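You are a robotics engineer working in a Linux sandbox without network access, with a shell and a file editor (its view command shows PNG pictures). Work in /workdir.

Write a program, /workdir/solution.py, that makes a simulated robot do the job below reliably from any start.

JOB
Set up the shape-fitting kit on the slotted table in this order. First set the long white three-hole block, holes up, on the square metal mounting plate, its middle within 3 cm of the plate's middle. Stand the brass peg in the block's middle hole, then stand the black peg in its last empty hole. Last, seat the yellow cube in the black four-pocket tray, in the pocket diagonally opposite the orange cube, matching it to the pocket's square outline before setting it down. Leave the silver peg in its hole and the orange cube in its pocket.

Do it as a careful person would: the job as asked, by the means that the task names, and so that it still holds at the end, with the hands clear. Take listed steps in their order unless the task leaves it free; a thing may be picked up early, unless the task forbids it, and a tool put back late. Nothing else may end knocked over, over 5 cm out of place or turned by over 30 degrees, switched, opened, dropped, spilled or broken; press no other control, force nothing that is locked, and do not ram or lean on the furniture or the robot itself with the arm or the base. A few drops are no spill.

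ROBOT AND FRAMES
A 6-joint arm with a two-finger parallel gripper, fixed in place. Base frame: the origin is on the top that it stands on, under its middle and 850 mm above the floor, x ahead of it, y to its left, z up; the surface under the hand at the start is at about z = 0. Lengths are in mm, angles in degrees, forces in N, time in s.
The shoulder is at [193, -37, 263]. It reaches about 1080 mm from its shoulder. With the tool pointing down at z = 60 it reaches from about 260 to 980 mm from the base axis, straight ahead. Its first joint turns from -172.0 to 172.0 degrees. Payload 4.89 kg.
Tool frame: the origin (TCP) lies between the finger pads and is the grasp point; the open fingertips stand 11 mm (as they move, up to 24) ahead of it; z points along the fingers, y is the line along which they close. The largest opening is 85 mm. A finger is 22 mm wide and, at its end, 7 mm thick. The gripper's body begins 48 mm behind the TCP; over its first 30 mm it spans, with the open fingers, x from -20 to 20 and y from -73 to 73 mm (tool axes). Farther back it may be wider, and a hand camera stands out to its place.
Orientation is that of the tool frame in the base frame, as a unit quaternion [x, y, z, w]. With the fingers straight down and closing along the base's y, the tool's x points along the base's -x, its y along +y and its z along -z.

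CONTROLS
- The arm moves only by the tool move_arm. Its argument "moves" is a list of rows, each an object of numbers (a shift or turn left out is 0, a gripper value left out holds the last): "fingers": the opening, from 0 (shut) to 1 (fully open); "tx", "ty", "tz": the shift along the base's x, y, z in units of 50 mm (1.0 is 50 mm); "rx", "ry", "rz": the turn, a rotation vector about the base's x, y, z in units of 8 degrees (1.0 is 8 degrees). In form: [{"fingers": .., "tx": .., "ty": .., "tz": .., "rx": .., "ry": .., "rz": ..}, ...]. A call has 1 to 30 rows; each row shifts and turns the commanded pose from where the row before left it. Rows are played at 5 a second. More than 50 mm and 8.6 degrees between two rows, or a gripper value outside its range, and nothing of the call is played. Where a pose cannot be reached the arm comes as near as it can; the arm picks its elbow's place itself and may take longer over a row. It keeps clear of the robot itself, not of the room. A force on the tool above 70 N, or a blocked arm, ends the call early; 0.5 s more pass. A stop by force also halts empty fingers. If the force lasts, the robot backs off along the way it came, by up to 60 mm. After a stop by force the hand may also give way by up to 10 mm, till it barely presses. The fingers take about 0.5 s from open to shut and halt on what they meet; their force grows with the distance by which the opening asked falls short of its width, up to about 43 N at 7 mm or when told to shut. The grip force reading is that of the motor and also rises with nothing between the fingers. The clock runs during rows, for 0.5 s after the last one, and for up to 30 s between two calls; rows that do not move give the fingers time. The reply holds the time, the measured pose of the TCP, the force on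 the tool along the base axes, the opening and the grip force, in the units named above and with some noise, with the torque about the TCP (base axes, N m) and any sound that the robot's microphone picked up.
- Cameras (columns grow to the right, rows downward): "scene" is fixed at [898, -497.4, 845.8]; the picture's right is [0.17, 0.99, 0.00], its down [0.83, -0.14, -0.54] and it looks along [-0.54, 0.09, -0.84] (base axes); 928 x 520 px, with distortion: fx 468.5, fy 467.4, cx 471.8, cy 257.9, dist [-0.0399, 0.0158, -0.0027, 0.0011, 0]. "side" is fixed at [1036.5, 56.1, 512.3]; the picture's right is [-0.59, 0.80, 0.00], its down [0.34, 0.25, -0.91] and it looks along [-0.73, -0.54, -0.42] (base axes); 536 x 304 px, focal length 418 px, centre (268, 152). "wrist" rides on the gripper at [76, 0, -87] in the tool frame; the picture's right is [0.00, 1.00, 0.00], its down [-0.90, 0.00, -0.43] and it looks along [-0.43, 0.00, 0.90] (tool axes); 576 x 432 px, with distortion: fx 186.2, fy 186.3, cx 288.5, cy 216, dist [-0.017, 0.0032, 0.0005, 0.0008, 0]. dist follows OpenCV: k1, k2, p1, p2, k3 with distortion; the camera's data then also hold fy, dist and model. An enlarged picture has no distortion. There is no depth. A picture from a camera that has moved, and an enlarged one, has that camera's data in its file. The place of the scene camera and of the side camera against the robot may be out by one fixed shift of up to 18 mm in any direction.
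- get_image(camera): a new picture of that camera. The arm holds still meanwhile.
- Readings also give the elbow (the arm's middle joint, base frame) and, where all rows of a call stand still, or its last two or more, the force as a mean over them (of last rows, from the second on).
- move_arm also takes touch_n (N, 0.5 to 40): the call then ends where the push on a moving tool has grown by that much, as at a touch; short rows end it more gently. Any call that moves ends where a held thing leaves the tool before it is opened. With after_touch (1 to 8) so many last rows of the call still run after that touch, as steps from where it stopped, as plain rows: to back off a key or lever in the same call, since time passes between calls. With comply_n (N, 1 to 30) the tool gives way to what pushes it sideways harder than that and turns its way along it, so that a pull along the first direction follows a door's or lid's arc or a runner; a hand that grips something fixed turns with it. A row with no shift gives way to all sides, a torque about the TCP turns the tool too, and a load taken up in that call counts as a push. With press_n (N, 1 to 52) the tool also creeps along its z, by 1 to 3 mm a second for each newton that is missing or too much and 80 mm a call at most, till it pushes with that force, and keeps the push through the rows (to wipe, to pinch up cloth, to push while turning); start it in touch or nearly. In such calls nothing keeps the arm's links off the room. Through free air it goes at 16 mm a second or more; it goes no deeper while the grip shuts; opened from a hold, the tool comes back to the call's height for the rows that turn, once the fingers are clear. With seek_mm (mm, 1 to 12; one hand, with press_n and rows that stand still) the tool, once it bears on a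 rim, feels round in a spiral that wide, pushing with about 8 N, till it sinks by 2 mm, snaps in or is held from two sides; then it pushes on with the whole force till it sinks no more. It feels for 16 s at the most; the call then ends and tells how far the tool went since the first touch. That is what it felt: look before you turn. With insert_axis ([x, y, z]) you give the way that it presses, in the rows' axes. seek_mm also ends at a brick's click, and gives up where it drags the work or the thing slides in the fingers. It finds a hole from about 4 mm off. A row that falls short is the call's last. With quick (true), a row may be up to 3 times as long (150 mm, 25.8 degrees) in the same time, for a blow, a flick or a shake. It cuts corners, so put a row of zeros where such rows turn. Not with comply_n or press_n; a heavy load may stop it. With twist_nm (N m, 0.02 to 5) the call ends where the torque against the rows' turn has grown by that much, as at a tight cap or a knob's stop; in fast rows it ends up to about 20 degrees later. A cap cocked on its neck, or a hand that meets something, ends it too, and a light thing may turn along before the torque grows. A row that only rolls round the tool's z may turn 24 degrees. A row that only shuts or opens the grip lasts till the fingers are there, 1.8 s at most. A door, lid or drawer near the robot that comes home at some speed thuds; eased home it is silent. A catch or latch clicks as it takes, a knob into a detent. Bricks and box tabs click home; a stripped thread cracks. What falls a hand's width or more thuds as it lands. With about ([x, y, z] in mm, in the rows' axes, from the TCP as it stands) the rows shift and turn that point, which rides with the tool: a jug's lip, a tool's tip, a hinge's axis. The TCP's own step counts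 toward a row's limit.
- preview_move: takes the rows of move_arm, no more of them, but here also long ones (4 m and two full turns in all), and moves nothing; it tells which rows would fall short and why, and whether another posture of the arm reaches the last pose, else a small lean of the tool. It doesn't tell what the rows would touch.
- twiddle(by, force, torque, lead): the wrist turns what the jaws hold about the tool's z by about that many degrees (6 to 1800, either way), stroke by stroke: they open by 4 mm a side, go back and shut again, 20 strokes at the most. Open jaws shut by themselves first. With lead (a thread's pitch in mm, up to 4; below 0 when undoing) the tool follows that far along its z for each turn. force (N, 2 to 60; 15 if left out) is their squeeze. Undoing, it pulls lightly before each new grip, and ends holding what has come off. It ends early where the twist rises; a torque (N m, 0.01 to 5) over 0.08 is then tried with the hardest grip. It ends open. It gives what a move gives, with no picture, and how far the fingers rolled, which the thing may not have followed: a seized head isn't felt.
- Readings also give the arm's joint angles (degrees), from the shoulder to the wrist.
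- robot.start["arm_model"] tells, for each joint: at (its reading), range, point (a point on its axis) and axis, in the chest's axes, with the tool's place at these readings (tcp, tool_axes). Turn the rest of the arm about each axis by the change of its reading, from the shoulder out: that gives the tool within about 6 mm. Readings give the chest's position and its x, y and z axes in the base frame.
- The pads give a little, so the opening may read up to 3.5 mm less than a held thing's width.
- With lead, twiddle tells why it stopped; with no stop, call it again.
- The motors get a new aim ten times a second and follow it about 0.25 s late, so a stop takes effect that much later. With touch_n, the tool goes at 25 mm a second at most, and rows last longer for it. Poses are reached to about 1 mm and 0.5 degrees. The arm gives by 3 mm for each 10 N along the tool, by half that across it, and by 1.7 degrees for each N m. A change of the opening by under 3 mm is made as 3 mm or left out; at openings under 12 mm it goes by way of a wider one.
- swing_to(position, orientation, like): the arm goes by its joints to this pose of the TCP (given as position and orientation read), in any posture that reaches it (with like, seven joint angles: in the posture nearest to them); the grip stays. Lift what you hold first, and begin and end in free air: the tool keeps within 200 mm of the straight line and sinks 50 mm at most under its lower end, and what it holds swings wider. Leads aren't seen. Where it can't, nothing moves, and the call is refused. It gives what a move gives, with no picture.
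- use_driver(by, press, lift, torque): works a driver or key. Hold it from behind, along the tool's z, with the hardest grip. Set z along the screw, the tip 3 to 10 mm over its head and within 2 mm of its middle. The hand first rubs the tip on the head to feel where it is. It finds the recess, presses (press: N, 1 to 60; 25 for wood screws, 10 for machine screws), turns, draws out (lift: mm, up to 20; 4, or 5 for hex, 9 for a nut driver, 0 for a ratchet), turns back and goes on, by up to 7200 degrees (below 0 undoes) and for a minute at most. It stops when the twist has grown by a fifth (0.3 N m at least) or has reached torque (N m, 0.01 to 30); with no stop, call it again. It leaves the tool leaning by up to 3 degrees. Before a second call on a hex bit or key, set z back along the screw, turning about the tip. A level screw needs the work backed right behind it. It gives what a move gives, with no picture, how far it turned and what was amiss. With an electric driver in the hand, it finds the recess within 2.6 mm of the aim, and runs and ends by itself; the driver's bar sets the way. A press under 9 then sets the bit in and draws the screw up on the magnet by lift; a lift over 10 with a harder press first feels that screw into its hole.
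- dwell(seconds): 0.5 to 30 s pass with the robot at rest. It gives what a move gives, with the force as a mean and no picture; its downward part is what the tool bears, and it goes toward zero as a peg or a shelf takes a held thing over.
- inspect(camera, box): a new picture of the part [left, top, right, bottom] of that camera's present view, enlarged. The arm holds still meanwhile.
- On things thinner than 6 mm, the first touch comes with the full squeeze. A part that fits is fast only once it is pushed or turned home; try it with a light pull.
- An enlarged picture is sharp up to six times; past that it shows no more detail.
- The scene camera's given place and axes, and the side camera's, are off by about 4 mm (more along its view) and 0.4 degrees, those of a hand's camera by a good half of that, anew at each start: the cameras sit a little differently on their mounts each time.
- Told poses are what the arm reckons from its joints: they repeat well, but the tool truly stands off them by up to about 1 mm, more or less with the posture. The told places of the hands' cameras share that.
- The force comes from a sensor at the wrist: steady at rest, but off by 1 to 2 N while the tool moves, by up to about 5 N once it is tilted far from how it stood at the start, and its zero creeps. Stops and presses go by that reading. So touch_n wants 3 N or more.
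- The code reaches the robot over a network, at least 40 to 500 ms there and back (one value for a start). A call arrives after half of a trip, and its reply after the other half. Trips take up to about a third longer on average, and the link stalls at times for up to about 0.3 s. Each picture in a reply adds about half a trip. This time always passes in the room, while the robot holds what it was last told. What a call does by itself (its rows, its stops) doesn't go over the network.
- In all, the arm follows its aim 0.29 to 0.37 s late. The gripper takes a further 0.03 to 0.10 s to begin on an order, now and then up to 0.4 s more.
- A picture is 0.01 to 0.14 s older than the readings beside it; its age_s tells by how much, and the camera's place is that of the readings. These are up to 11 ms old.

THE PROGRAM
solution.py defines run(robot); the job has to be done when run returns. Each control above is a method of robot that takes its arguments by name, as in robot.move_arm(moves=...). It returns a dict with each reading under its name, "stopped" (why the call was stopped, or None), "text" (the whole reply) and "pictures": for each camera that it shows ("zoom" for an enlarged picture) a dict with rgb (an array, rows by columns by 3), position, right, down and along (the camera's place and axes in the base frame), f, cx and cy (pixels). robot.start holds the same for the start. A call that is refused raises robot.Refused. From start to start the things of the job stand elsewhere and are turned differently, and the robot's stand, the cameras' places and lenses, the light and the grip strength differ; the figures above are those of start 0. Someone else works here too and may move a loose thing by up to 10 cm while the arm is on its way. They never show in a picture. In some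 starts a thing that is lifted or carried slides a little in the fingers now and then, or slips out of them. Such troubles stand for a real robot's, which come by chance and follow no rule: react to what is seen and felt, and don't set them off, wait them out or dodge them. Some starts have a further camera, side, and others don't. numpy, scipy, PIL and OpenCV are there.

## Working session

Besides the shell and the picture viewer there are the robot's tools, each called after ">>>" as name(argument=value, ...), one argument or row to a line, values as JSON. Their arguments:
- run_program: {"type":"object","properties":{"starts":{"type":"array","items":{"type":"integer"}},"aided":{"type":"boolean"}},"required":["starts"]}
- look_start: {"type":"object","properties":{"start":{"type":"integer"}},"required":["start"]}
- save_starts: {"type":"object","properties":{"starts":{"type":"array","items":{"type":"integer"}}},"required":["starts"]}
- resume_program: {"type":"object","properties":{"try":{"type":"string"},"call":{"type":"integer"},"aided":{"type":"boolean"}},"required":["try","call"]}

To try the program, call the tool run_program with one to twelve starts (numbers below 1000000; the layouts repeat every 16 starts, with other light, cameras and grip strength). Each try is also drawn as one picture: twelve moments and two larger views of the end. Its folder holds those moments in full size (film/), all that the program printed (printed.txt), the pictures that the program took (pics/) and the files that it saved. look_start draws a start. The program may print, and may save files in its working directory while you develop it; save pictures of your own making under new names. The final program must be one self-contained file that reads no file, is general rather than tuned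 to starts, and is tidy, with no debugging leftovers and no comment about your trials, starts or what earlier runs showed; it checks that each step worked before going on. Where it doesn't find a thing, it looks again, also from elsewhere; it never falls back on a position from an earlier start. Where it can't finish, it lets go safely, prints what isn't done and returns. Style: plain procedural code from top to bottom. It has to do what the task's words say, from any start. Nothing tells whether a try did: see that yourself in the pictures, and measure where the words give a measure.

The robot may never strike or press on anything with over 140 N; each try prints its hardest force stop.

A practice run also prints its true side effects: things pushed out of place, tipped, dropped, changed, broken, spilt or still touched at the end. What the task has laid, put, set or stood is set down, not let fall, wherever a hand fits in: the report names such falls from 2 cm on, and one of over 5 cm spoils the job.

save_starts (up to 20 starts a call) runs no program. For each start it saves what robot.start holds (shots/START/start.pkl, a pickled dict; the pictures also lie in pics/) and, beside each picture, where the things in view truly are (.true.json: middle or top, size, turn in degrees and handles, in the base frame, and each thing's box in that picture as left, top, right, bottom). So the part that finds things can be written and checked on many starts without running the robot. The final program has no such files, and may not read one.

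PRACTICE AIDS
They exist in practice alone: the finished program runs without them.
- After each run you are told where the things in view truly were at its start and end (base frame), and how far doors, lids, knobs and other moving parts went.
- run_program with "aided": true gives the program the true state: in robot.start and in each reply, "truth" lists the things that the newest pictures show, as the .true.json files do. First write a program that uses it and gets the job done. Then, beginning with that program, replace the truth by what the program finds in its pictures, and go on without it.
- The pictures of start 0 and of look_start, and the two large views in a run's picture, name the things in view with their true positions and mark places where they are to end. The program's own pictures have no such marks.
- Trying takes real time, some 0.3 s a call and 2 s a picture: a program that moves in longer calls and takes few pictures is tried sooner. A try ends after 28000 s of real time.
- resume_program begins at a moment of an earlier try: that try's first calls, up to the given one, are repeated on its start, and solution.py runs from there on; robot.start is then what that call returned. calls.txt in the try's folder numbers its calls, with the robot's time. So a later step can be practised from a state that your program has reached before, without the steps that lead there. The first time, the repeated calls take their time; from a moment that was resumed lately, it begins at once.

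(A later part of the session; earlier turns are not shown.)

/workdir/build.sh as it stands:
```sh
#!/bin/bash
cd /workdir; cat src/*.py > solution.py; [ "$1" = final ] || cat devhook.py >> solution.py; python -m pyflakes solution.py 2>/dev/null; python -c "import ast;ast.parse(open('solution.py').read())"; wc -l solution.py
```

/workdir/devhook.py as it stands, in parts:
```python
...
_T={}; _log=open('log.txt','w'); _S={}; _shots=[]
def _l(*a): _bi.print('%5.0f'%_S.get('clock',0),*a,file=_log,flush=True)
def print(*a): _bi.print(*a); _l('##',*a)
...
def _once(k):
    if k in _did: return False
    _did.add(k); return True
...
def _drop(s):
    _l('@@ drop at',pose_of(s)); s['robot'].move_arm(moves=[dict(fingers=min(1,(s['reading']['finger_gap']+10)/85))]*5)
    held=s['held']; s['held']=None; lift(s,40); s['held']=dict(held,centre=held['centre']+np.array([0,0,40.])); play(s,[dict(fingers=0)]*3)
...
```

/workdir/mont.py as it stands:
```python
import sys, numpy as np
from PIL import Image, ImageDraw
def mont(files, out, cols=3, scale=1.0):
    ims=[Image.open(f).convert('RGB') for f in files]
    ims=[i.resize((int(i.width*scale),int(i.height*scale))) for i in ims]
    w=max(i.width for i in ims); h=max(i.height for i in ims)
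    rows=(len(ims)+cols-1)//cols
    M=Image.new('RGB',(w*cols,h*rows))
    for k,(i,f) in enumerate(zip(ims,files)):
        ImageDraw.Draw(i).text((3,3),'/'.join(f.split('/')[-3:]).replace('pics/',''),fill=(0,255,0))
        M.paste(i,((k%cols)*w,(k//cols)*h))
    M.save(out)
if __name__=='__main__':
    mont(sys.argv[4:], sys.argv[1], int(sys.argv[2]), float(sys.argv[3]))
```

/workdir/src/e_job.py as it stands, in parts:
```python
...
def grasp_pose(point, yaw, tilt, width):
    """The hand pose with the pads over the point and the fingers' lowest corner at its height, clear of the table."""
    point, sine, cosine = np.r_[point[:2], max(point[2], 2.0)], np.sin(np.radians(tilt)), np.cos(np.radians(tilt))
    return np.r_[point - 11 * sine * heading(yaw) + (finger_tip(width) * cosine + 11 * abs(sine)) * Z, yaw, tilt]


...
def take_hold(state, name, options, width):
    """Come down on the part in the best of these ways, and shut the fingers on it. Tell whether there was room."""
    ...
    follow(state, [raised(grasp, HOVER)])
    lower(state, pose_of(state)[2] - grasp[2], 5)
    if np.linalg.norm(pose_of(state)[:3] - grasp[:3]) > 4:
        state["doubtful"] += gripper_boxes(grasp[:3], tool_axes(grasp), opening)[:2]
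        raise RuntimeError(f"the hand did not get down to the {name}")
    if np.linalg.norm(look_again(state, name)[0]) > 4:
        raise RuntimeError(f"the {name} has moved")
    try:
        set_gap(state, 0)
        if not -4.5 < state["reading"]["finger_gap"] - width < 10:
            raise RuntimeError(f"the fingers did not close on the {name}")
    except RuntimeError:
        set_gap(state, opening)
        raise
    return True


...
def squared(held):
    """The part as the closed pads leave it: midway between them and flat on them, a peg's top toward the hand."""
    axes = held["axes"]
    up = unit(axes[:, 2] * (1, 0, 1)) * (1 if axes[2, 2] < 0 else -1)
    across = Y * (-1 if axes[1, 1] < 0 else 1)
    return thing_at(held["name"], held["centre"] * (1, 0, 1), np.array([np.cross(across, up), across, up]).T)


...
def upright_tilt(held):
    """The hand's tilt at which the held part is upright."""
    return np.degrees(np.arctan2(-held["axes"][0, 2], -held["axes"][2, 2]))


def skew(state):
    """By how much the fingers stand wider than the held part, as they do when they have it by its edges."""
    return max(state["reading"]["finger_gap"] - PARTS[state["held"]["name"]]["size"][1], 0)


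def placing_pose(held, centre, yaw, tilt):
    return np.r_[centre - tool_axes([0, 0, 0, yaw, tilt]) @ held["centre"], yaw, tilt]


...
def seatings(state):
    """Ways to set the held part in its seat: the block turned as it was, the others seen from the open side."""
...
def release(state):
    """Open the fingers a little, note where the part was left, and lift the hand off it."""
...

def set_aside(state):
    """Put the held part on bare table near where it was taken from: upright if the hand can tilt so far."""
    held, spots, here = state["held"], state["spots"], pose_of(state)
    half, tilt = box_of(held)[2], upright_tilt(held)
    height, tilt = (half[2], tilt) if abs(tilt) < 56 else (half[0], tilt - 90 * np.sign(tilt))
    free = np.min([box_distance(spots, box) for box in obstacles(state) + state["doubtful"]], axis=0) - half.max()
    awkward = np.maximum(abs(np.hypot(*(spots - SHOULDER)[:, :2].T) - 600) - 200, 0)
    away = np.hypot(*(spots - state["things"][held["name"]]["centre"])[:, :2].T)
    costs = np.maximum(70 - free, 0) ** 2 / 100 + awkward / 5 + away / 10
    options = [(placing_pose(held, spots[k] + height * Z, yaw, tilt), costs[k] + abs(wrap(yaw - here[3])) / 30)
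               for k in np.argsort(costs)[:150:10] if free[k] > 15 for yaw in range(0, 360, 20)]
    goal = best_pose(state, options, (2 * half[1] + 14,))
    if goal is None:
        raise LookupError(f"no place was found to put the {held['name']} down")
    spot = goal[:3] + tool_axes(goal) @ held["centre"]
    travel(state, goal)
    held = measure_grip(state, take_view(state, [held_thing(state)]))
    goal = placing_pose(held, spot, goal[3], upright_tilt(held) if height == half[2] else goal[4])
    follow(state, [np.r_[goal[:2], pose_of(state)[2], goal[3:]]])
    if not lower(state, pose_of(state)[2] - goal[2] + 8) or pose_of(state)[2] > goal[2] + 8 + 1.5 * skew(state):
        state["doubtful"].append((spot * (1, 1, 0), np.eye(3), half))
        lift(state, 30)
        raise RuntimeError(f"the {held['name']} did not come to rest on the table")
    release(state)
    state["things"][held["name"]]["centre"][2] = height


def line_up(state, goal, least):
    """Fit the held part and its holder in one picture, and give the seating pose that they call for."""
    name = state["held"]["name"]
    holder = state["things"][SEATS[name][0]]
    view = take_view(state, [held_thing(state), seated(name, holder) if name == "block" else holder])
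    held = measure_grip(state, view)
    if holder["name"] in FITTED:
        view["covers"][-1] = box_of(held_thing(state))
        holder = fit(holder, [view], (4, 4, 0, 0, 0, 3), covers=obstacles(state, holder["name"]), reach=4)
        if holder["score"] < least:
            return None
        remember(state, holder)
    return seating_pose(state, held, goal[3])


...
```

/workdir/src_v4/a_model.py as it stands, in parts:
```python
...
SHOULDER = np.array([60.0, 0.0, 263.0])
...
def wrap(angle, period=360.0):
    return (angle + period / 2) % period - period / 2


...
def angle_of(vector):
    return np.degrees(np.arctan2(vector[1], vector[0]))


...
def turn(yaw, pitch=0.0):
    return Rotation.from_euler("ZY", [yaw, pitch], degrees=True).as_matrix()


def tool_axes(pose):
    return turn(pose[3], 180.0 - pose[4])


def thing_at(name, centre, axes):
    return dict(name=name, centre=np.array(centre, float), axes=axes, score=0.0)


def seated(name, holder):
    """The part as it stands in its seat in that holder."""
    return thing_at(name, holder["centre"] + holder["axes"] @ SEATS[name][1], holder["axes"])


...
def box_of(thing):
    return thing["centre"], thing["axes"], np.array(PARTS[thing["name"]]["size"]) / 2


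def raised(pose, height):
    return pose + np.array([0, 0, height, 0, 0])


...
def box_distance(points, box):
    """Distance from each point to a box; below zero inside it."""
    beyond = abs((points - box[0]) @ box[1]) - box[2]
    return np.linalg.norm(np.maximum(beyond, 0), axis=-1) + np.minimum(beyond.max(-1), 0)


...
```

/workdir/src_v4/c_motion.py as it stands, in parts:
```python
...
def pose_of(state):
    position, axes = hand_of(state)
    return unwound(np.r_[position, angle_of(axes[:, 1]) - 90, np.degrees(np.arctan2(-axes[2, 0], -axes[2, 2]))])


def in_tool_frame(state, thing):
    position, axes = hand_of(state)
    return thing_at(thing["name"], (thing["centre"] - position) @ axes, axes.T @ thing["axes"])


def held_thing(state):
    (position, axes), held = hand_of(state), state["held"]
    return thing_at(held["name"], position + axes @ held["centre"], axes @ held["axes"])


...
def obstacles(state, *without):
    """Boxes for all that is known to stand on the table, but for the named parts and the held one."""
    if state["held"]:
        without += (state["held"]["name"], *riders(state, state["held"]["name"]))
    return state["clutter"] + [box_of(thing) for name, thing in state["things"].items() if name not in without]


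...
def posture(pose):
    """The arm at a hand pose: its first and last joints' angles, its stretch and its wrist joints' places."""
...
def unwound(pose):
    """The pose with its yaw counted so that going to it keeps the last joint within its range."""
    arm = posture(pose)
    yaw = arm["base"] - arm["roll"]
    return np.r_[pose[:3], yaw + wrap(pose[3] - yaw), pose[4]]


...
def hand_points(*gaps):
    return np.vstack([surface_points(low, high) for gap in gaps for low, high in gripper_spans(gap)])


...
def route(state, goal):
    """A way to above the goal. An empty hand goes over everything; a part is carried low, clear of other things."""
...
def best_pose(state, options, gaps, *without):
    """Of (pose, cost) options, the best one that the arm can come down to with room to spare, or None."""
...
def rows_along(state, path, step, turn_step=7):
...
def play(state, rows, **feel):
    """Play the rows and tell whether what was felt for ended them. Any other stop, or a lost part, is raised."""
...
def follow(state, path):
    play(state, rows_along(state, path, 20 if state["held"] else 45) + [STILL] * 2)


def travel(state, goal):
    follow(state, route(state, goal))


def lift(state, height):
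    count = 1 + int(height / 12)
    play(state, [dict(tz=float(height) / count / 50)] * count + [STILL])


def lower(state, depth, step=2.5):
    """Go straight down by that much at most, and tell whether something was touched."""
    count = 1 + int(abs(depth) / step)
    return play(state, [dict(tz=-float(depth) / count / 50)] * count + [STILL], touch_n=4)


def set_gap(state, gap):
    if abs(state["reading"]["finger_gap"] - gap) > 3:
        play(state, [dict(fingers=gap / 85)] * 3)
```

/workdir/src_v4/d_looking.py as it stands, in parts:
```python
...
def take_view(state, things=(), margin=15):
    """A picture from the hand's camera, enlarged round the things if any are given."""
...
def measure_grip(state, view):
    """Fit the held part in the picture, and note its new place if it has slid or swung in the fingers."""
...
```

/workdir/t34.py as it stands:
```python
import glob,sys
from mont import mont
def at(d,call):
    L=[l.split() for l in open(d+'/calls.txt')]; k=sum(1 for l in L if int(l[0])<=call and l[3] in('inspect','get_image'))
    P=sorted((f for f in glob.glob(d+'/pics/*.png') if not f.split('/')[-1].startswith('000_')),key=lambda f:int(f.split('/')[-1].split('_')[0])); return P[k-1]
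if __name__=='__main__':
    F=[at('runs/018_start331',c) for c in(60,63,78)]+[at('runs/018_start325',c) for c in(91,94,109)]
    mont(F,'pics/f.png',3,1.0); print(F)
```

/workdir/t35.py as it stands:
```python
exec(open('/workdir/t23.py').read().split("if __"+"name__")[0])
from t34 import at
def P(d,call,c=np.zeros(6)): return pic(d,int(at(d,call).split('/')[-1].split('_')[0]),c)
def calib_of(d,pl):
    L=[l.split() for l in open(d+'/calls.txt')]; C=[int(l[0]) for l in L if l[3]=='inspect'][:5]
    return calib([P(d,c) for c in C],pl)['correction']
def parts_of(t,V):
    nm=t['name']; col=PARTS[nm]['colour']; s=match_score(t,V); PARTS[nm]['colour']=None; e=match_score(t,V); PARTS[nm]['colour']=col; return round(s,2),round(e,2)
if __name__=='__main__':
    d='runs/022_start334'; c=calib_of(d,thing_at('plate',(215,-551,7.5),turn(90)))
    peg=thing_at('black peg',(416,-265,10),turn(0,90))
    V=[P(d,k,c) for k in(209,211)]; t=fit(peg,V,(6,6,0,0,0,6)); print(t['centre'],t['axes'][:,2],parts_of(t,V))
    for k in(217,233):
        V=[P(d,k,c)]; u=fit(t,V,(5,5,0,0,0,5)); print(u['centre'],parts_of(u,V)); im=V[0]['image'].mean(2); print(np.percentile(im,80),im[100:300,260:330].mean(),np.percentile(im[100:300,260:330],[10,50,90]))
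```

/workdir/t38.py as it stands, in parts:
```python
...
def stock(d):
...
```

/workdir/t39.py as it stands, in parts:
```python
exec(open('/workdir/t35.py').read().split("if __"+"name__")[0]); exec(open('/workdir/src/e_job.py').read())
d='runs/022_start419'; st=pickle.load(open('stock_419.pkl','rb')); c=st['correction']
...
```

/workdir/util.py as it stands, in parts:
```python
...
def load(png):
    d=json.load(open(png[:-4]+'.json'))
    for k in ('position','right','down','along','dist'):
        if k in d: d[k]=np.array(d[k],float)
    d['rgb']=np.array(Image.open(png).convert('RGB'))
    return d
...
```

View /workdir/pics/f.png

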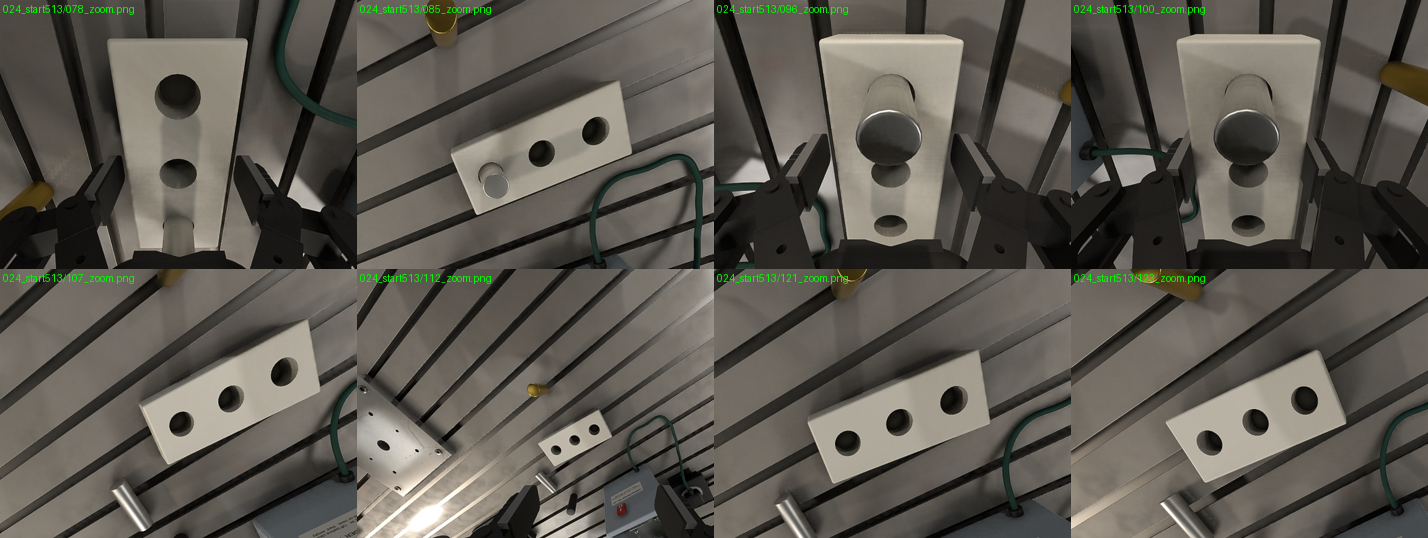

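```bash
cd /workdir; cat > t42.py <<'E'
exec(open('/workdir/t38.py').read().split("if __"+"name__")[0])
import os
d='runs/024_start513'
if not os.path.exists('stock_513.pkl'):
    g0=dict(globals()); st=stock(d); pickle.dump({k:v for k,v in st.items() if k!='first_views'},open('stock_513.pkl','wb')); globals().update(g0)
st=pickle.load(open('stock_513.pkl','rb')); st.update(tried=[],vain_tilts=[])
print([(n,t['centre'].round()) for n,t in st['things'].items()],[b[0].round() for b in st['clutter']],st['tallest'])
class R:
    def preview_move(s,**k): return dict(text='')
def at_pose(p): st['reading']=dict(position=p[:3],orientation=Rotation.from_matrix(tool_axes(p)).as_quat(),finger_gap=60)
st['robot']=R()
b=thing_at('block',(437,-163,15),turn(90)); st['things']['block']=b; st['things']['silver peg']=seated('silver peg',b)
for yaw in (90,-90):
    st['held']=None; g=unwound(np.r_[437,-168,28,yaw,0.]); at_pose(g); st['held']=squared(in_tool_frame(st,b)); at_pose(raised(g,40))
    goal=best_pose(st,seatings(st),(60,74)); p=route(st,goal); print(g,goal,posture(g)['roll'],posture(goal)['roll'],len(rows_along(st,p,20))); print(np.array(p)[::3])
E
OMP_NUM_THREADS=1 python t42.py
```

```text
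[('plate', array([ 215., -552.,    8.])), ('tray', array([ 545., -550.,    9.])), ('block', array([ 437., -161.,   15.])), ('yellow cube', array([ 651., -635.,   25.])), ('brass peg', array([ 325., -200.,   30.])), ('black peg', array([ 558., -310.,   30.]))] [array([ 18., -50.,  50.]), array([ 290., -637.,   18.]), array([ 140., -637.,   18.]), array([ 290., -467.,   17.]), array([ 140., -467.,   17.]), array([ 654., -170.,   75.]), array([ 196., -924.,   25.]), array([ 201., -824.,   25.]), array([ 574., -849.,   25.]), array([ 277., -973.,   25.])] 60.0
[ 437. -168.   28.   90.    0.] [ 213.  -556.3   43.    66.     0. ] -132.86119002376344 -153.97793722252763 32
[[ 437.  -168.    75.5   90.     0. ]
 [ 434.2 -216.8   75.5   87.1    0. ]
 [ 425.  -266.8   75.5   84.2    0. ]
 [ 409.4 -317.2   75.5   81.4    0. ]
 [ 386.9 -367.    75.5   78.5    0. ]
 [ 357.8 -415.6   75.5   75.6    0. ]
 [ 321.8 -461.9   75.5   72.7    0. ]
 [ 279.4 -505.1   75.5   69.8    0. ]
 [ 230.6 -544.2   75.5   67.     0. ]]
[ 437. -168.   28.  -90.    0.] [ 215.1 -556.7   43.   -90.     0. ] 47.13880997623653 2.227691532238437 35
[[ 437.  -168.    75.5  -90.     0. ]
 [ 434.1 -218.8   75.5  -90.     0. ]
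 [ 424.4 -270.8   75.5  -90.     0. ]
 [ 407.6 -323.3   75.5  -90.     0. ]
 [ 383.5 -375.1   75.5  -90.     0. ]
 [ 352.  -425.4   75.5  -90.     0. ]
 [ 313.3 -473.    75.5  -90.     0. ]
 [ 267.5 -517.1   75.5  -90.     0. ]
 [ 215.1 -556.7   75.5  -90.     0. ]]
```

```bash
cd /workdir; cat runs/015_start116/printed.txt; python - <<'E'
import json,numpy as np
from t34 import at
d='runs/015_start116'
L=[l.split() for l in open(d+'/calls.txt')]
k0=[int(l[0]) for l in L if l[3]=='dwell']; print(k0)
for l in L:
    k=int(l[0])
    if k0[0]-8<=k<=k0[0]+14:
        if l[3] in('inspect','get_image'):
            f=at(d,k); j=json.load(open(f[:-3]+'json')); print(k,l[1],np.round(j['position']),np.round(j['along'],2))
        else: print(k,l[1],l[3])
E
ls runs/015_start116/film; grep -l "block slipped" runs/*/printed.txt | tr '\n' ' '
```

```text
Trouble: the block slipped out of the fingers.
Trouble: the block was not found.
Trouble: the block was not found.
Trouble: the block was not found.
Not done: block, brass peg, black peg, yellow cube.
[68]
60 169.7 move_arm
61 173.8 move_arm
62 174.2 [ 459. -152.  111.] [ 0.43  0.   -0.9 ]
63 176.3 move_arm
64 178.4 move_arm
65 178.8 [ 459. -152.  151.] [ 0.43  0.   -0.9 ]
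66 180.1 preview_move
67 183.3 move_arm
68 185.7 dwell
69 189.0 move_arm
70 191.3 move_arm
71 191.7 [ 381. -237.  286.] [ 0.39 -0.19 -0.9 ]
72 194.4 move_arm
73 194.8 [ 444. -111.  287.] [ 0.39 -0.19 -0.9 ]
74 199.2 move_arm
75 199.5 [379. -62. 347.] [ 0.38 -0.19 -0.9 ]
76 202.3 move_arm
77 202.6 [ 507. -116.  347.] [ 0.39 -0.19 -0.9 ]
78 205.6 move_arm
79 205.9 [ 428. -278.  347.] [ 0.39 -0.19 -0.9 ]
80 208.7 move_arm
81 209.1 [ 299. -222.  348.] [ 0.38 -0.2  -0.9 ]
82 216.5 move_arm
00_0s.png
01_28s.png
02_61s.png
03_103s.png
04_165s.png
05_217s.png
06_274s.png
07_375s.png
08_471s.png
09_553s.png
10_693s.png
11_865s.png
runs/009_start17/printed.txt runs/010_start2002/printed.txt runs/011_start2001/printed.txt runs/011_start2003/printed.txt runs/011_start2004/printed.txt runs/012_start2004/printed.txt runs/012_start4002/printed.txt runs/012_start4003/printed.txt runs/012_start4004/printed.txt runs/012_start4005/printed.txt runs/012_start4006/printed.txt runs/012_start4007/printed.txt runs/013_start4002/printed.txt runs/013_start4004/printed.txt runs/013_start4006/printed.txt runs/013_start4007/printed.txt runs/013_start4009/printed.txt runs/013_start4013/printed.txt runs/015_start113/printed.txt runs/015_start116/printed.txt runs/016_start4006/printed.txt runs/017_start5005/printed.txt runs/018_start325/printed.txt runs/018_start330/printed.txt runs/022_start416/printed.txt runs/023_start2014/printed.txt runs/023_start2019/printed.txt runs/023_start2030/printed.txt runs/024_start513/printed.txt runs/024_start518/printed.txt 
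```

```bash
cd /workdir; python - <<'E'
from t34 import at
from mont import mont
d='runs/015_start116'
mont([at(d,c) for c in (65,71,73,75,77,79)],'pics/f.png',3,0.75)
E
```

```text
(no output)
```

View /workdir/pics/f.png

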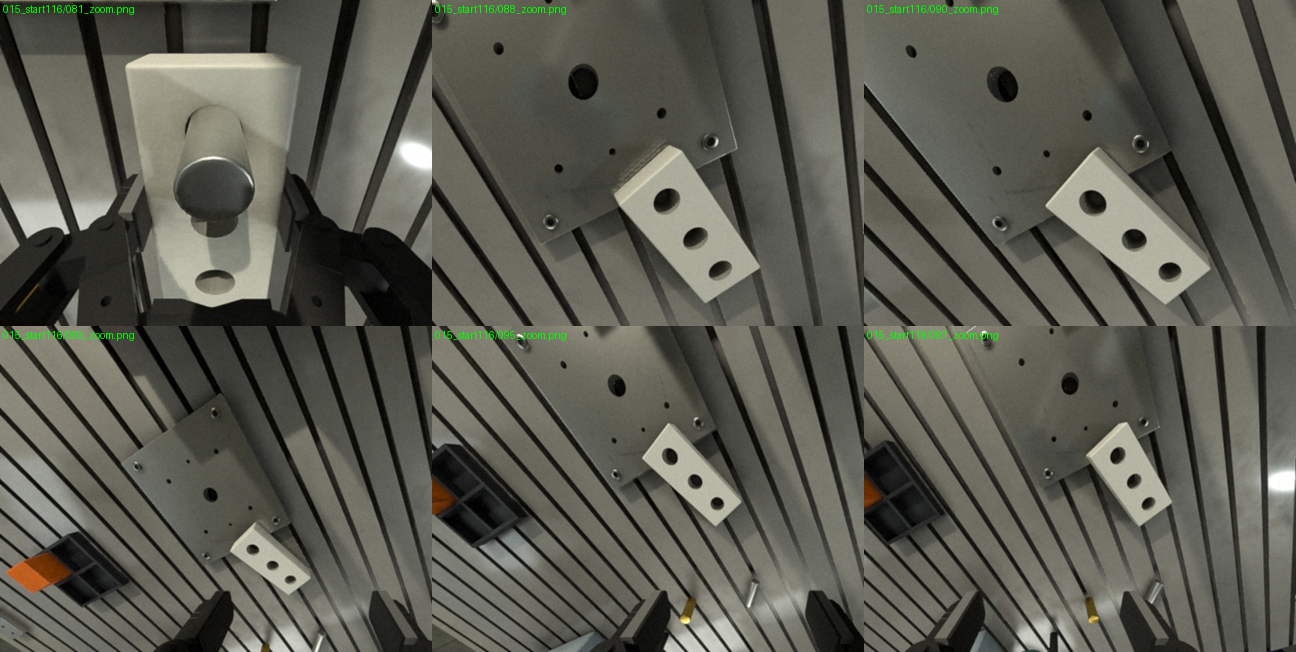

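```bash
cd /workdir; python - <<'E'
def sub(f,a,b):
    s=open('src/'+f).read(); assert s.count(a)==1,(f,a,s.count(a)); open('src/'+f,'w').write(s.replace(a,b))
sub('e_job.py','''        set_gap(state, 0)
''','''        set_gap(state, width - 20)  # the full squeeze; yet without the block, the fingers cannot pinch its peg
''')
s=open('src/e_job.py').read()
a=s.index('def set_aside(state):'); b=s.index('def line_up(')
new='''def resting(held):
    """How the held part is best put on the table, upright or lying.

    Gives the hand's tilt, the height of the part's middle at rest, and by how much the fingers keep it above that.
    """
    half, upright = box_of(held)[2], upright_tilt(held)
    points, ways = hand_points(2 * half[1]) - held["centre"], []
    for tilt, height, cost in ((upright, half[2], 0), (upright - np.copysign(90, upright), half[0], 3)):
        above = max(1 - height - (points @ tool_axes([0, 0, 0, 0, tilt])[2]).min(), 0)
        ways.append((cost + above + 100 * (abs(tilt) > 56), tilt, height, above))
    return min(ways)[1:]


def set_aside(state):
    """Put the held part on bare table near where it was taken from."""
    held, spots, here = state["held"], state["spots"], pose_of(state)
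    half, (tilt, height, above) = box_of(held)[2], resting(held)
    free = np.min([box_distance(spots, box) for box in obstacles(state) + state["doubtful"]], axis=0) - half.max()
    awkward = np.maximum(abs(np.hypot(*(spots - SHOULDER)[:, :2].T) - 600) - 200, 0)
    away = np.hypot(*(spots - state["things"][held["name"]]["centre"])[:, :2].T)
    costs = np.maximum(70 - free, 0) ** 2 / 100 + awkward / 5 + away / 10
    options = [(placing_pose(held, spots[k] + (height + above) * Z, yaw, tilt),
                costs[k] + abs(wrap(yaw - here[3])) / 30)
               for k in np.argsort(costs)[:150:10] if free[k] > 15 for yaw in range(0, 360, 20)]
    goal = best_pose(state, options, (2 * half[1] + 14,))
    if goal is None:
        raise LookupError(f"no place was found to put the {held['name']} down")
    spot = (goal[:3] + tool_axes(goal) @ held["centre"]) * (1, 1, 0)
    travel(state, goal)
    held = measure_grip(state, take_view(state, [held_thing(state)]))
    if abs(resting(held)[0] - tilt) < 30:
        tilt, height, above = resting(held)
    goal = placing_pose(held, spot + (height + above) * Z, goal[3], tilt)
    follow(state, [np.r_[goal[:2], pose_of(state)[2], goal[3:]]])
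    leeway = 8 + 1.5 * skew(state) if height == half[2] else 20  # a lying peg may touch with one end first
    if not lower(state, pose_of(state)[2] - goal[2] + 12) or pose_of(state)[2] > goal[2] + leeway:
        state["doubtful"].append((spot, np.eye(3), half))
        lift(state, 30)
        raise RuntimeError(f"the {held['name']} did not come to rest on the table")
    release(state)
    state["things"][held["name"]]["centre"][2] = height


'''
open('src/e_job.py','w').write(s[:a]+new+s[b:])
E
cat >> devhook.py <<'E'
_cos3=come_over_seat
def come_over_seat(s):
    n=s['held']['name']
    if _sc==6 and n=='block' and _once('c'+n):
        g=best_pose(s,seatings(s),(60,74)); rows=rows_along(s,route(s,g),20)[:12]; shut=0 if _start<6500 else 40/85
        rows[4]['fingers']=66/85; rows[5]['fingers']=shut; r=s['reading']=s['robot'].move_arm(moves=rows[:7]); _l('@@ mid-move drop',r['finger_gap'],r['stopped'],r['position'])
        try: play(s,[dict(fingers=shut)]*2)
        finally: _l('@@ gap',s['reading']['finger_gap'],_T['aluminium peg']['c'])
    return _cos3(s)
_pick3=pick
def pick(s,n):
    if _sc==7 and 'peg' in n and _once('p'+n):
        t=s['things'][n]; o=[(grasp_pose(t['centre']+12*Z,y,-45,20),0) for y in range(0,360,15)]
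        take_hold(s,n,o,20); s['held']=squared(in_tool_frame(s,s['things'][n])); lift(s,45); measure_grip(s,take_view(s,[held_thing(s)]))
        H=s['things']['plate']; h=box_of(H)[2]; o=[]
        for k,sg in [(1,1),(1,-1),(0,1),(0,-1)]:
            c=H['centre']+H['axes'][:,k]*sg*(h[k]+12)+(h[2]+14)*Z+_rng.uniform(-40,40)*H['axes'][:,1-k]
            o+=[(placing_pose(s['held'],c,angle_of(H['axes'][:,k])+f+_rng.uniform(-20,20),45),_rng.uniform(0,10)) for f in(0,180)]
        g=best_pose(s,o,(30,)); _l('@@ lay',g); travel(s,g); follow(s,[raised(g,20),g]); _drop(s)
    _pick3(s,n)
E
./build.sh; awk 'length>120' src/*.py
```

```text
1352 solution.py
```

>>> run_program(
  starts=[6004,6017,6500,6513,7009,7012],
  aided=true,
)

```text
start 6004: the program ran to its end; ended at 692 s after 347 calls; force stops 0; side effects: none; picture: runs/025_start6004/film.png
truly, at the start (base frame, mm): peg block middle [541.0, -150.0, 15.0], turned 0.0 degrees; mounting plate top [348.0, -215.0, 15.0], turned 0.0 degrees; brass peg middle [700.0, -325.0, 30.0], turned 0.0 degrees; peg block's middle hole top [541.0, -150.0, 5.0], turned 0.0 degrees; plastic peg middle [758.0, -439.0, 30.0], turned -18.0 degrees; peg block's right hole top [586.0, -150.0, 5.0], turned 0.0 degrees; yellow cube middle [77.0, -714.0, 25.0], turned 23.0 degrees; pallet's back right pocket top [379.0, -516.0, 4.0], turned 0.0 degrees; orange cube middle [320.0, -575.0, 29.0], turned 0.0 degrees; cube pallet middle [350.0, -545.0, 9.0], turned 0.0 degrees; blue cube middle [51.0, -575.0, 25.0], turned 3.0 degrees; red cube middle [76.0, -202.0, 25.0], turned -22.0 degrees
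truly, at the end (base frame, mm): peg block middle [349.0, -214.0, 30.0], turned -3.0 degrees; mounting plate top [348.0, -215.0, 15.0], turned 0.0 degrees; brass peg middle [349.0, -214.0, 50.0], turned -138.0 degrees; peg block's middle hole top [349.0, -214.0, 20.0], turned -3.0 degrees; plastic peg middle [393.0, -216.0, 50.0], turned 168.0 degrees; peg block's right hole top [394.0, -216.0, 20.0], turned -3.0 degrees; yellow cube middle [380.0, -516.0, 29.0], turned 0.0 degrees; pallet's back right pocket top [380.0, -516.0, 4.0], turned 0.0 degrees; aluminium peg middle [305.0, -210.0, 50.0], turned 6.0 degrees; red cube middle [76.0, -202.0, 25.0], turned -22.0 degrees
truly, parts that move: feeder power switch turns from -12 (shut) to 12 (open) degrees: -12 at the start, -12 to -12 on the way, -12 at the end; hopper lid turns from 0 (shut) to 110 (open) degrees: -0 at the start, -0 to -0 on the way, -0 at the end; emergency stop button slides from 0 (shut) to 5 (open) mm: 0 at the start, 0 to 0 on the way, 0 at the end; pendant power button slides from 0 (shut) to 2 (open) mm: -0 at the start, -0 to -0 on the way, -0 at the end; upper table drawer slides from 0 (shut) to 360 (open) mm: 0 at the start, 0 to 0 on the way, 0 at the end
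Trouble: the block slipped out of the fingers.
The block is in place.
The brass peg is in place.
Trouble: the black peg slipped out of the fingers.
The black peg was put down, to be taken afresh.
Trouble: the black peg slipped out of the fingers.
The black peg was put down, to be taken afresh.
The black peg is in place.
The yellow cube is in place.
The kit is set up.

start 6017: the program ran to its end; ended at 784 s after 401 calls; force stops 0; side effects: none; picture: runs/025_start6017/film.png
truly, at the start (base frame, mm): peg block middle [437.0, -161.0, 15.0], turned 90.0 degrees; mounting plate top [215.0, -551.0, 15.0], turned 90.0 degrees; brass peg middle [325.0, -200.0, 30.0], turned 90.0 degrees; peg block's middle hole top [437.0, -161.0, 5.0], turned 90.0 degrees; plastic peg middle [558.0, -310.0, 30.0], turned -71.0 degrees; peg block's right hole top [437.0, -116.0, 5.0], turned 90.0 degrees; yellow cube middle [651.0, -635.0, 25.0], turned -2.0 degrees; pallet's back right pocket top [516.0, -520.0, 4.0], turned 90.0 degrees
truly, at the end (base frame, mm): peg block middle [215.0, -551.0, 30.0], turned 91.0 degrees; mounting plate top [215.0, -551.0, 15.0], turned 90.0 degrees; brass peg middle [215.0, -551.0, 50.0], turned 62.0 degrees; peg block's middle hole top [215.0, -551.0, 20.0], turned 91.0 degrees; plastic peg middle [215.0, -507.0, 50.0], turned 154.0 degrees; peg block's right hole top [215.0, -506.0, 20.0], turned 91.0 degrees; yellow cube middle [515.0, -520.0, 29.0], turned -90.0 degrees; pallet's back right pocket top [516.0, -520.0, 4.0], turned 90.0 degrees; aluminium peg middle [216.0, -597.0, 50.0], turned 172.0 degrees; cube pallet middle [545.0, -550.0, 9.0], turned 90.0 degrees; red cube middle [202.0, -824.0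, 25.0], turned 68.0 degrees; orange cube middle [575.0, -579.0, 29.0], turned 90.0 degrees
truly, parts that move: feeder power switch turns from -12 (shut) to 12 (open) degrees: -12 at the start, -12 to -12 on the way, -12 at the end; hopper lid turns from 0 (shut) to 110 (open) degrees: -0 at the start, -0 to -0 on the way, -0 at the end; emergency stop button slides from 0 (shut) to 5 (open) mm: 0 at the start, 0 to 0 on the way, 0 at the end
Trouble: the block slipped out of the fingers.
The block is in place.
Trouble: the silver peg slipped out of the fingers.
Trouble: the silver peg slipped out of the fingers.
The silver peg was put down, to be taken afresh.
The silver peg is in place.
The brass peg is in place.
The black peg is in place.
The yellow cube is in place.
The kit is set up.

start 6500: the program ran to its end; ended at 458 s after 214 calls; force stops 0; side effects: none; picture: runs/025_start6500/film.png
truly, at the start (base frame, mm): peg block middle [541.0, -150.0, 15.0], turned 0.0 degrees; mounting plate top [348.0, -215.0, 15.0], turned 0.0 degrees; brass peg middle [700.0, -325.0, 30.0], turned 0.0 degrees; peg block's middle hole top [541.0, -150.0, 5.0], turned 0.0 degrees; plastic peg middle [758.0, -439.0, 30.0], turned -18.0 degrees; peg block's right hole top [586.0, -150.0, 5.0], turned 0.0 degrees; yellow cube middle [77.0, -714.0, 25.0], turned 23.0 degrees; pallet's back right pocket top [379.0, -516.0, 4.0], turned 0.0 degrees; aluminium peg middle [496.0, -150.0, 35.0], turned 0.0 degrees
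truly, at the end (base frame, mm): peg block middle [349.0, -215.0, 30.0], turned 5.0 degrees; mounting plate top [348.0, -215.0, 15.0], turned 0.0 degrees; brass peg middle [349.0, -215.0, 50.0], turned -130.0 degrees; peg block's middle hole top [349.0, -215.0, 20.0], turned 5.0 degrees; plastic peg middle [393.0, -211.0, 50.0], turned -149.0 degrees; peg block's right hole top [394.0, -211.0, 20.0], turned 5.0 degrees; yellow cube middle [380.0, -516.0, 29.0], turned 0.0 degrees; pallet's back right pocket top [380.0, -516.0, 4.0], turned 0.0 degrees; aluminium peg middle [305.0, -218.0, 50.0], turned 49.0 degrees; red cube middle [76.0, -202.0, 25.0], turned -22.0 degrees
truly, parts that move: feeder power switch turns from -12 (shut) to 12 (open) degrees: -12 at the start, -12 to -12 on the way, -12 at the end; hopper lid turns from 0 (shut) to 110 (open) degrees: -0 at the start, -0 to -0 on the way, -0 at the end; emergency stop button slides from 0 (shut) to 5 (open) mm: 0 at the start, 0 to 0 on the way, 0 at the end; pendant power button slides from 0 (shut) to 2 (open) mm: -0 at the start, -0 to -0 on the way, -0 at the end; upper table drawer slides from 0 (shut) to 360 (open) mm: 0 at the start, 0 to 0 on the way, 0 at the end
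Trouble: the block slipped out of the fingers.
The block is in place.
The brass peg is in place.
The black peg is in place.
The yellow cube is in place.
The kit is set up.

start 6513: the program ran to its end; ended at 420 s after 215 calls; force stops 0; side effects: none; picture: runs/025_start6513/film.png
truly, at the start (base frame, mm): peg block middle [437.0, -161.0, 15.0], turned 90.0 degrees; mounting plate top [215.0, -552.0, 15.0], turned 90.0 degrees; brass peg middle [325.0, -200.0, 30.0], turned 90.0 degrees; peg block's middle hole top [437.0, -161.0, 5.0], turned 90.0 degrees; plastic peg middle [558.0, -310.0, 30.0], turned -71.0 degrees; peg block's right hole top [437.0, -116.0, 5.0], turned 90.0 degrees; yellow cube middle [651.0, -635.0, 25.0], turned -2.0 degrees; pallet's back right pocket top [516.0, -521.0, 4.0], turned 90.0 degrees; aluminium peg middle [437.0, -206.0, 35.0], turned 90.0 degrees
truly, at the end (base frame, mm): peg block middle [216.0, -553.0, 30.0], turned 90.0 degrees; mounting plate top [215.0, -552.0, 15.0], turned 90.0 degrees; brass peg middle [216.0, -553.0, 50.0], turned 61.0 degrees; peg block's middle hole top [216.0, -553.0, 20.0], turned 90.0 degrees; plastic peg middle [215.0, -508.0, 50.0], turned 153.0 degrees; peg block's right hole top [215.0, -508.0, 20.0], turned 90.0 degrees; yellow cube middle [516.0, -520.0, 29.0], turned -90.0 degrees; pallet's back right pocket top [516.0, -520.0, 4.0], turned 90.0 degrees; aluminium peg middle [216.0, -597.0, 50.0], turned 85.0 degrees; red cube middle [202.0, -824.0, 25.0], turned 68.0 degrees; cube pallet middle [545.0, -550.0, 9.0], turned 90.0 degrees; orange cube middle [575.0, -580.0, 29.0], turned 90.0 degrees
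truly, parts that move: feeder power switch turns from -12 (shut) to 12 (open) degrees: -12 at the start, -12 to -12 on the way, -12 at the end; hopper lid turns from 0 (shut) to 110 (open) degrees: -0 at the start, -0 to -0 on the way, -0 at the end; upper table drawer slides from 0 (shut) to 360 (open) mm: 0 at the start, 0 to 0 on the way, 0 at the end
Trouble: the block slipped out of the fingers.
The block is in place.
The brass peg is in place.
The black peg is in place.
The yellow cube is in place.
The kit is set up.

start 7009: the program ran to its end; ended at 842 s after 348 calls; force stops 0; side effects: none; picture: runs/025_start7009/film.png
truly, at the start (base frame, mm): peg block middle [437.0, -161.0, 15.0], turned 90.0 degrees; mounting plate top [215.0, -551.0, 15.0], turned 90.0 degrees; brass peg middle [325.0, -200.0, 30.0], turned 90.0 degrees; peg block's middle hole top [437.0, -161.0, 5.0], turned 90.0 degrees; plastic peg middle [558.0, -310.0, 30.0], turned -71.0 degrees; peg block's right hole top [437.0, -116.0, 5.0], turned 90.0 degrees; yellow cube middle [651.0, -635.0, 25.0], turned -2.0 degrees; pallet's back right pocket top [516.0, -520.0, 4.0], turned 90.0 degrees; cube pallet middle [545.0, -550.0, 9.0], turned 90.0 degrees; orange cube middle [575.0, -579.0, 29.0], turned 90.0 degrees; aluminium peg middle [437.0, -206.0, 35.0], turned 90.0 degrees; feeder power switch middle [571.0, -191.0, 115.0], turned to -12.0 degrees (shut -12.0, open 12.0); socket screw middle [610.0, -176.0, 104.0], turned 173.0 degrees; socket screw middle [654.0, -201.0, 104.0], turned 95.0 degrees; hopper lid middle [653.0, -171.0, 148.0], turned to -0.0 degrees (shut 0.0, open 110.0); socket screw middle [645.0, -147.0, 104.0], turned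 125.0 degrees
truly, at the end (base frame, mm): peg block middle [216.0, -552.0, 30.0], turned 90.0 degrees; mounting plate top [215.0, -551.0, 15.0], turned 90.0 degrees; brass peg middle [216.0, -553.0, 50.0], turned -149.0 degrees; peg block's middle hole top [216.0, -552.0, 20.0], turned 90.0 degrees; plastic peg middle [216.0, -507.0, 50.0], turned -11.0 degrees; peg block's right hole top [216.0, -507.0, 20.0], turned 90.0 degrees; yellow cube middle [516.0, -520.0, 29.0], turned -90.0 degrees; pallet's back right pocket top [516.0, -520.0, 4.0], turned 90.0 degrees; aluminium peg middle [216.0, -597.0, 50.0], turned 90.0 degrees; cube pallet middle [545.0, -550.0, 9.0], turned 90.0 degrees; red cube middle [202.0, -824.0, 25.0], turned 68.0 degrees; orange cube middle [575.0, -579.0, 29.0], turned 90.0 degrees
truly, parts that move: feeder power switch turns from -12 (shut) to 12 (open) degrees: -12 at the start, -12 to -12 on the way, -12 at the end; hopper lid turns from 0 (shut) to 110 (open) degrees: -0 at the start, -0 to -0 on the way, -0 at the end; emergency stop button slides from 0 (shut) to 5 (open) mm: 0 at the start, 0 to 0 on the way, 0 at the end
The block is in place.
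Trouble: the brass peg slipped out of the fingers.
The brass peg was put down, to be taken afresh.
The brass peg was put down, to be taken afresh.
The brass peg is in place.
Trouble: the black peg slipped out of the fingers.
The black peg was put down, to be taken afresh.
The black peg is in place.
The yellow cube is in place.
The kit is set up.

start 7012: the program ran to its end; ended at 915 s after 378 calls; force stops 0; side effects: none; picture: runs/025_start7012/film.png
truly, at the start (base frame, mm): peg block middle [541.0, -150.0, 15.0], turned 0.0 degrees; mounting plate top [348.0, -215.0, 15.0], turned 0.0 degrees; brass peg middle [700.0, -325.0, 30.0], turned 0.0 degrees; peg block's middle hole top [541.0, -150.0, 5.0], turned 0.0 degrees; plastic peg middle [758.0, -439.0, 30.0], turned -18.0 degrees; peg block's right hole top [586.0, -150.0, 5.0], turned 0.0 degrees; yellow cube middle [77.0, -714.0, 25.0], turned 23.0 degrees; pallet's back right pocket top [379.0, -516.0, 4.0], turned 0.0 degrees; aluminium peg middle [496.0, -150.0, 35.0], turned 0.0 degrees
truly, at the end (base frame, mm): peg block middle [348.0, -215.0, 30.0], turned 0.0 degrees; mounting plate top [348.0, -215.0, 15.0], turned 0.0 degrees; brass peg middle [348.0, -215.0, 50.0], turned -172.0 degrees; peg block's middle hole top [348.0, -215.0, 20.0], turned 0.0 degrees; plastic peg middle [392.0, -215.0, 50.0], turned 44.0 degrees; peg block's right hole top [393.0, -215.0, 20.0], turned 0.0 degrees; yellow cube middle [380.0, -516.0, 29.0], turned 0.0 degrees; pallet's back right pocket top [380.0, -516.0, 4.0], turned 0.0 degrees; aluminium peg middle [303.0, -215.0, 50.0], turned 0.0 degrees; red cube middle [76.0, -202.0, 25.0], turned -22.0 degrees
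truly, parts that move: feeder power switch turns from -12 (shut) to 12 (open) degrees: -12 at the start, -12 to -12 on the way, -12 at the end; hopper lid turns from 0 (shut) to 110 (open) degrees: -0 at the start, -0 to -0 on the way, -0 at the end; emergency stop button slides from 0 (shut) to 5 (open) mm: 0 at the start, 0 to 0 on the way, 0 at the end; pendant power button slides from 0 (shut) to 2 (open) mm: -0 at the start, -0 to -0 on the way, -0 at the end; upper table drawer slides from 0 (shut) to 360 (open) mm: 0 at the start, 0 to 0 on the way, 0 at the end
The block is in place.
Trouble: the brass peg slipped out of the fingers.
The brass peg was put down, to be taken afresh.
The brass peg is in place.
Trouble: the black peg slipped out of the fingers.
The black peg was put down, to be taken afresh.
The black peg was put down, to be taken afresh.
Trouble: the black peg slipped out of the fingers.
The black peg is in place.
The yellow cube is in place.
The kit is set up.
```

```bash
cd /workdir; grep "@@ mid\|@@ gap" runs/025_*/log.txt | cut -c10-170; grep -h " grip " runs/025_start65*/log.txt | awk '{print $NF}' | tr '\n' ' '; echo;  grep -h " grip " runs/023_start2030/log.txt | awk '{print $NF}' | tr '\n' ' '; echo; grep -h "@@ aside" runs/025_*/log.txt | cut -c1-120
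```

```text
start6004/log.txt:  168 @@ mid-move drop 0.0 None [453.5, -192.1, 72.8]
start6004/log.txt:  172 @@ gap 0.0 [ 431. -188.   54.]
start6017/log.txt:  160 @@ mid-move drop 19.9 None [424.9, -270.5, 77.6]
start6017/log.txt:  163 @@ gap 19.9 [ 426. -280.   36.]
start6500/log.txt:  171 @@ mid-move drop 40.0 None [446.7, -193.0, 75.2]
start6500/log.txt:  175 @@ gap 39.6 [ 452. -183.   50.]
start6513/log.txt:  160 @@ mid-move drop 40.3 None [424.3, -270.7, 76.0]
start6513/log.txt:  163 @@ gap 40.3 [ 435. -252.   35.]
43.7 44.1 43.5 43.7 43.8 43.8 43.8 43.4 43.6 44.1 44.0 43.8 43.0 44.1 43.5 24.8 24.5 24.7 25.1 25.0 24.3 24.5 25.1 24.6 24.6 24.9 24.5 25.0 24.6 24.8 24.8 
40.2 40.3 40.8 40.2 40.4 41.5 40.7 40.3 40.6 41.2 40.7 40.9 41.1 40.4 40.8 41.0 41.1 41.0 40.7 40.3 40.6 40.8 
  419 @@ aside black peg [ 579.2 -301.    10. ] -> [ 576.9 -301.4   30. ] free 129 spots 727 clutter 8
  537 @@ aside black peg [ 479.9 -270.1   10. ] -> [ 545.4 -251.4   30. ] free 97 spots 727 clutter 8
  531 @@ aside silver peg [ 374. -370.   10.] -> [ 396.5 -371.4   30. ] free 118 spots 555 clutter 10
  379 @@ aside brass peg [ 320.3 -592.2   10. ] -> [ 398.5 -583.9   10. ] free 85 spots 557 clutter 10
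  440 @@ aside brass peg [ 399.2 -582.    10. ] -> [ 398.2 -584.9   30. ] free 86 spots 557 clutter 10
  674 @@ aside black peg [ 328.6 -572.7   18.3] -> [ 396.9 -556.8   30. ] free 87 spots 557 clutter 10
  373 @@ aside brass peg [ 466.3 -183.7   18.2] -> [ 542.9 -246.3   30. ] free 95 spots 843 clutter 8
  620 @@ aside black peg [350.1 -95.   10. ] -> [ 542.4 -245.2   10. ] free 94 spots 843 clutter 8
  682 @@ aside black peg [ 537.2 -242.4   10. ] -> [ 542.4 -246.5   30. ] free 94 spots 843 clutter 8
```

```bash
cd /workdir; ./build.sh final; awk 'length>120' solution.py; cp solution.py cand_v5.py; rm -rf src_v5; cp -r src src_v5
```

```text
1211 solution.py
```

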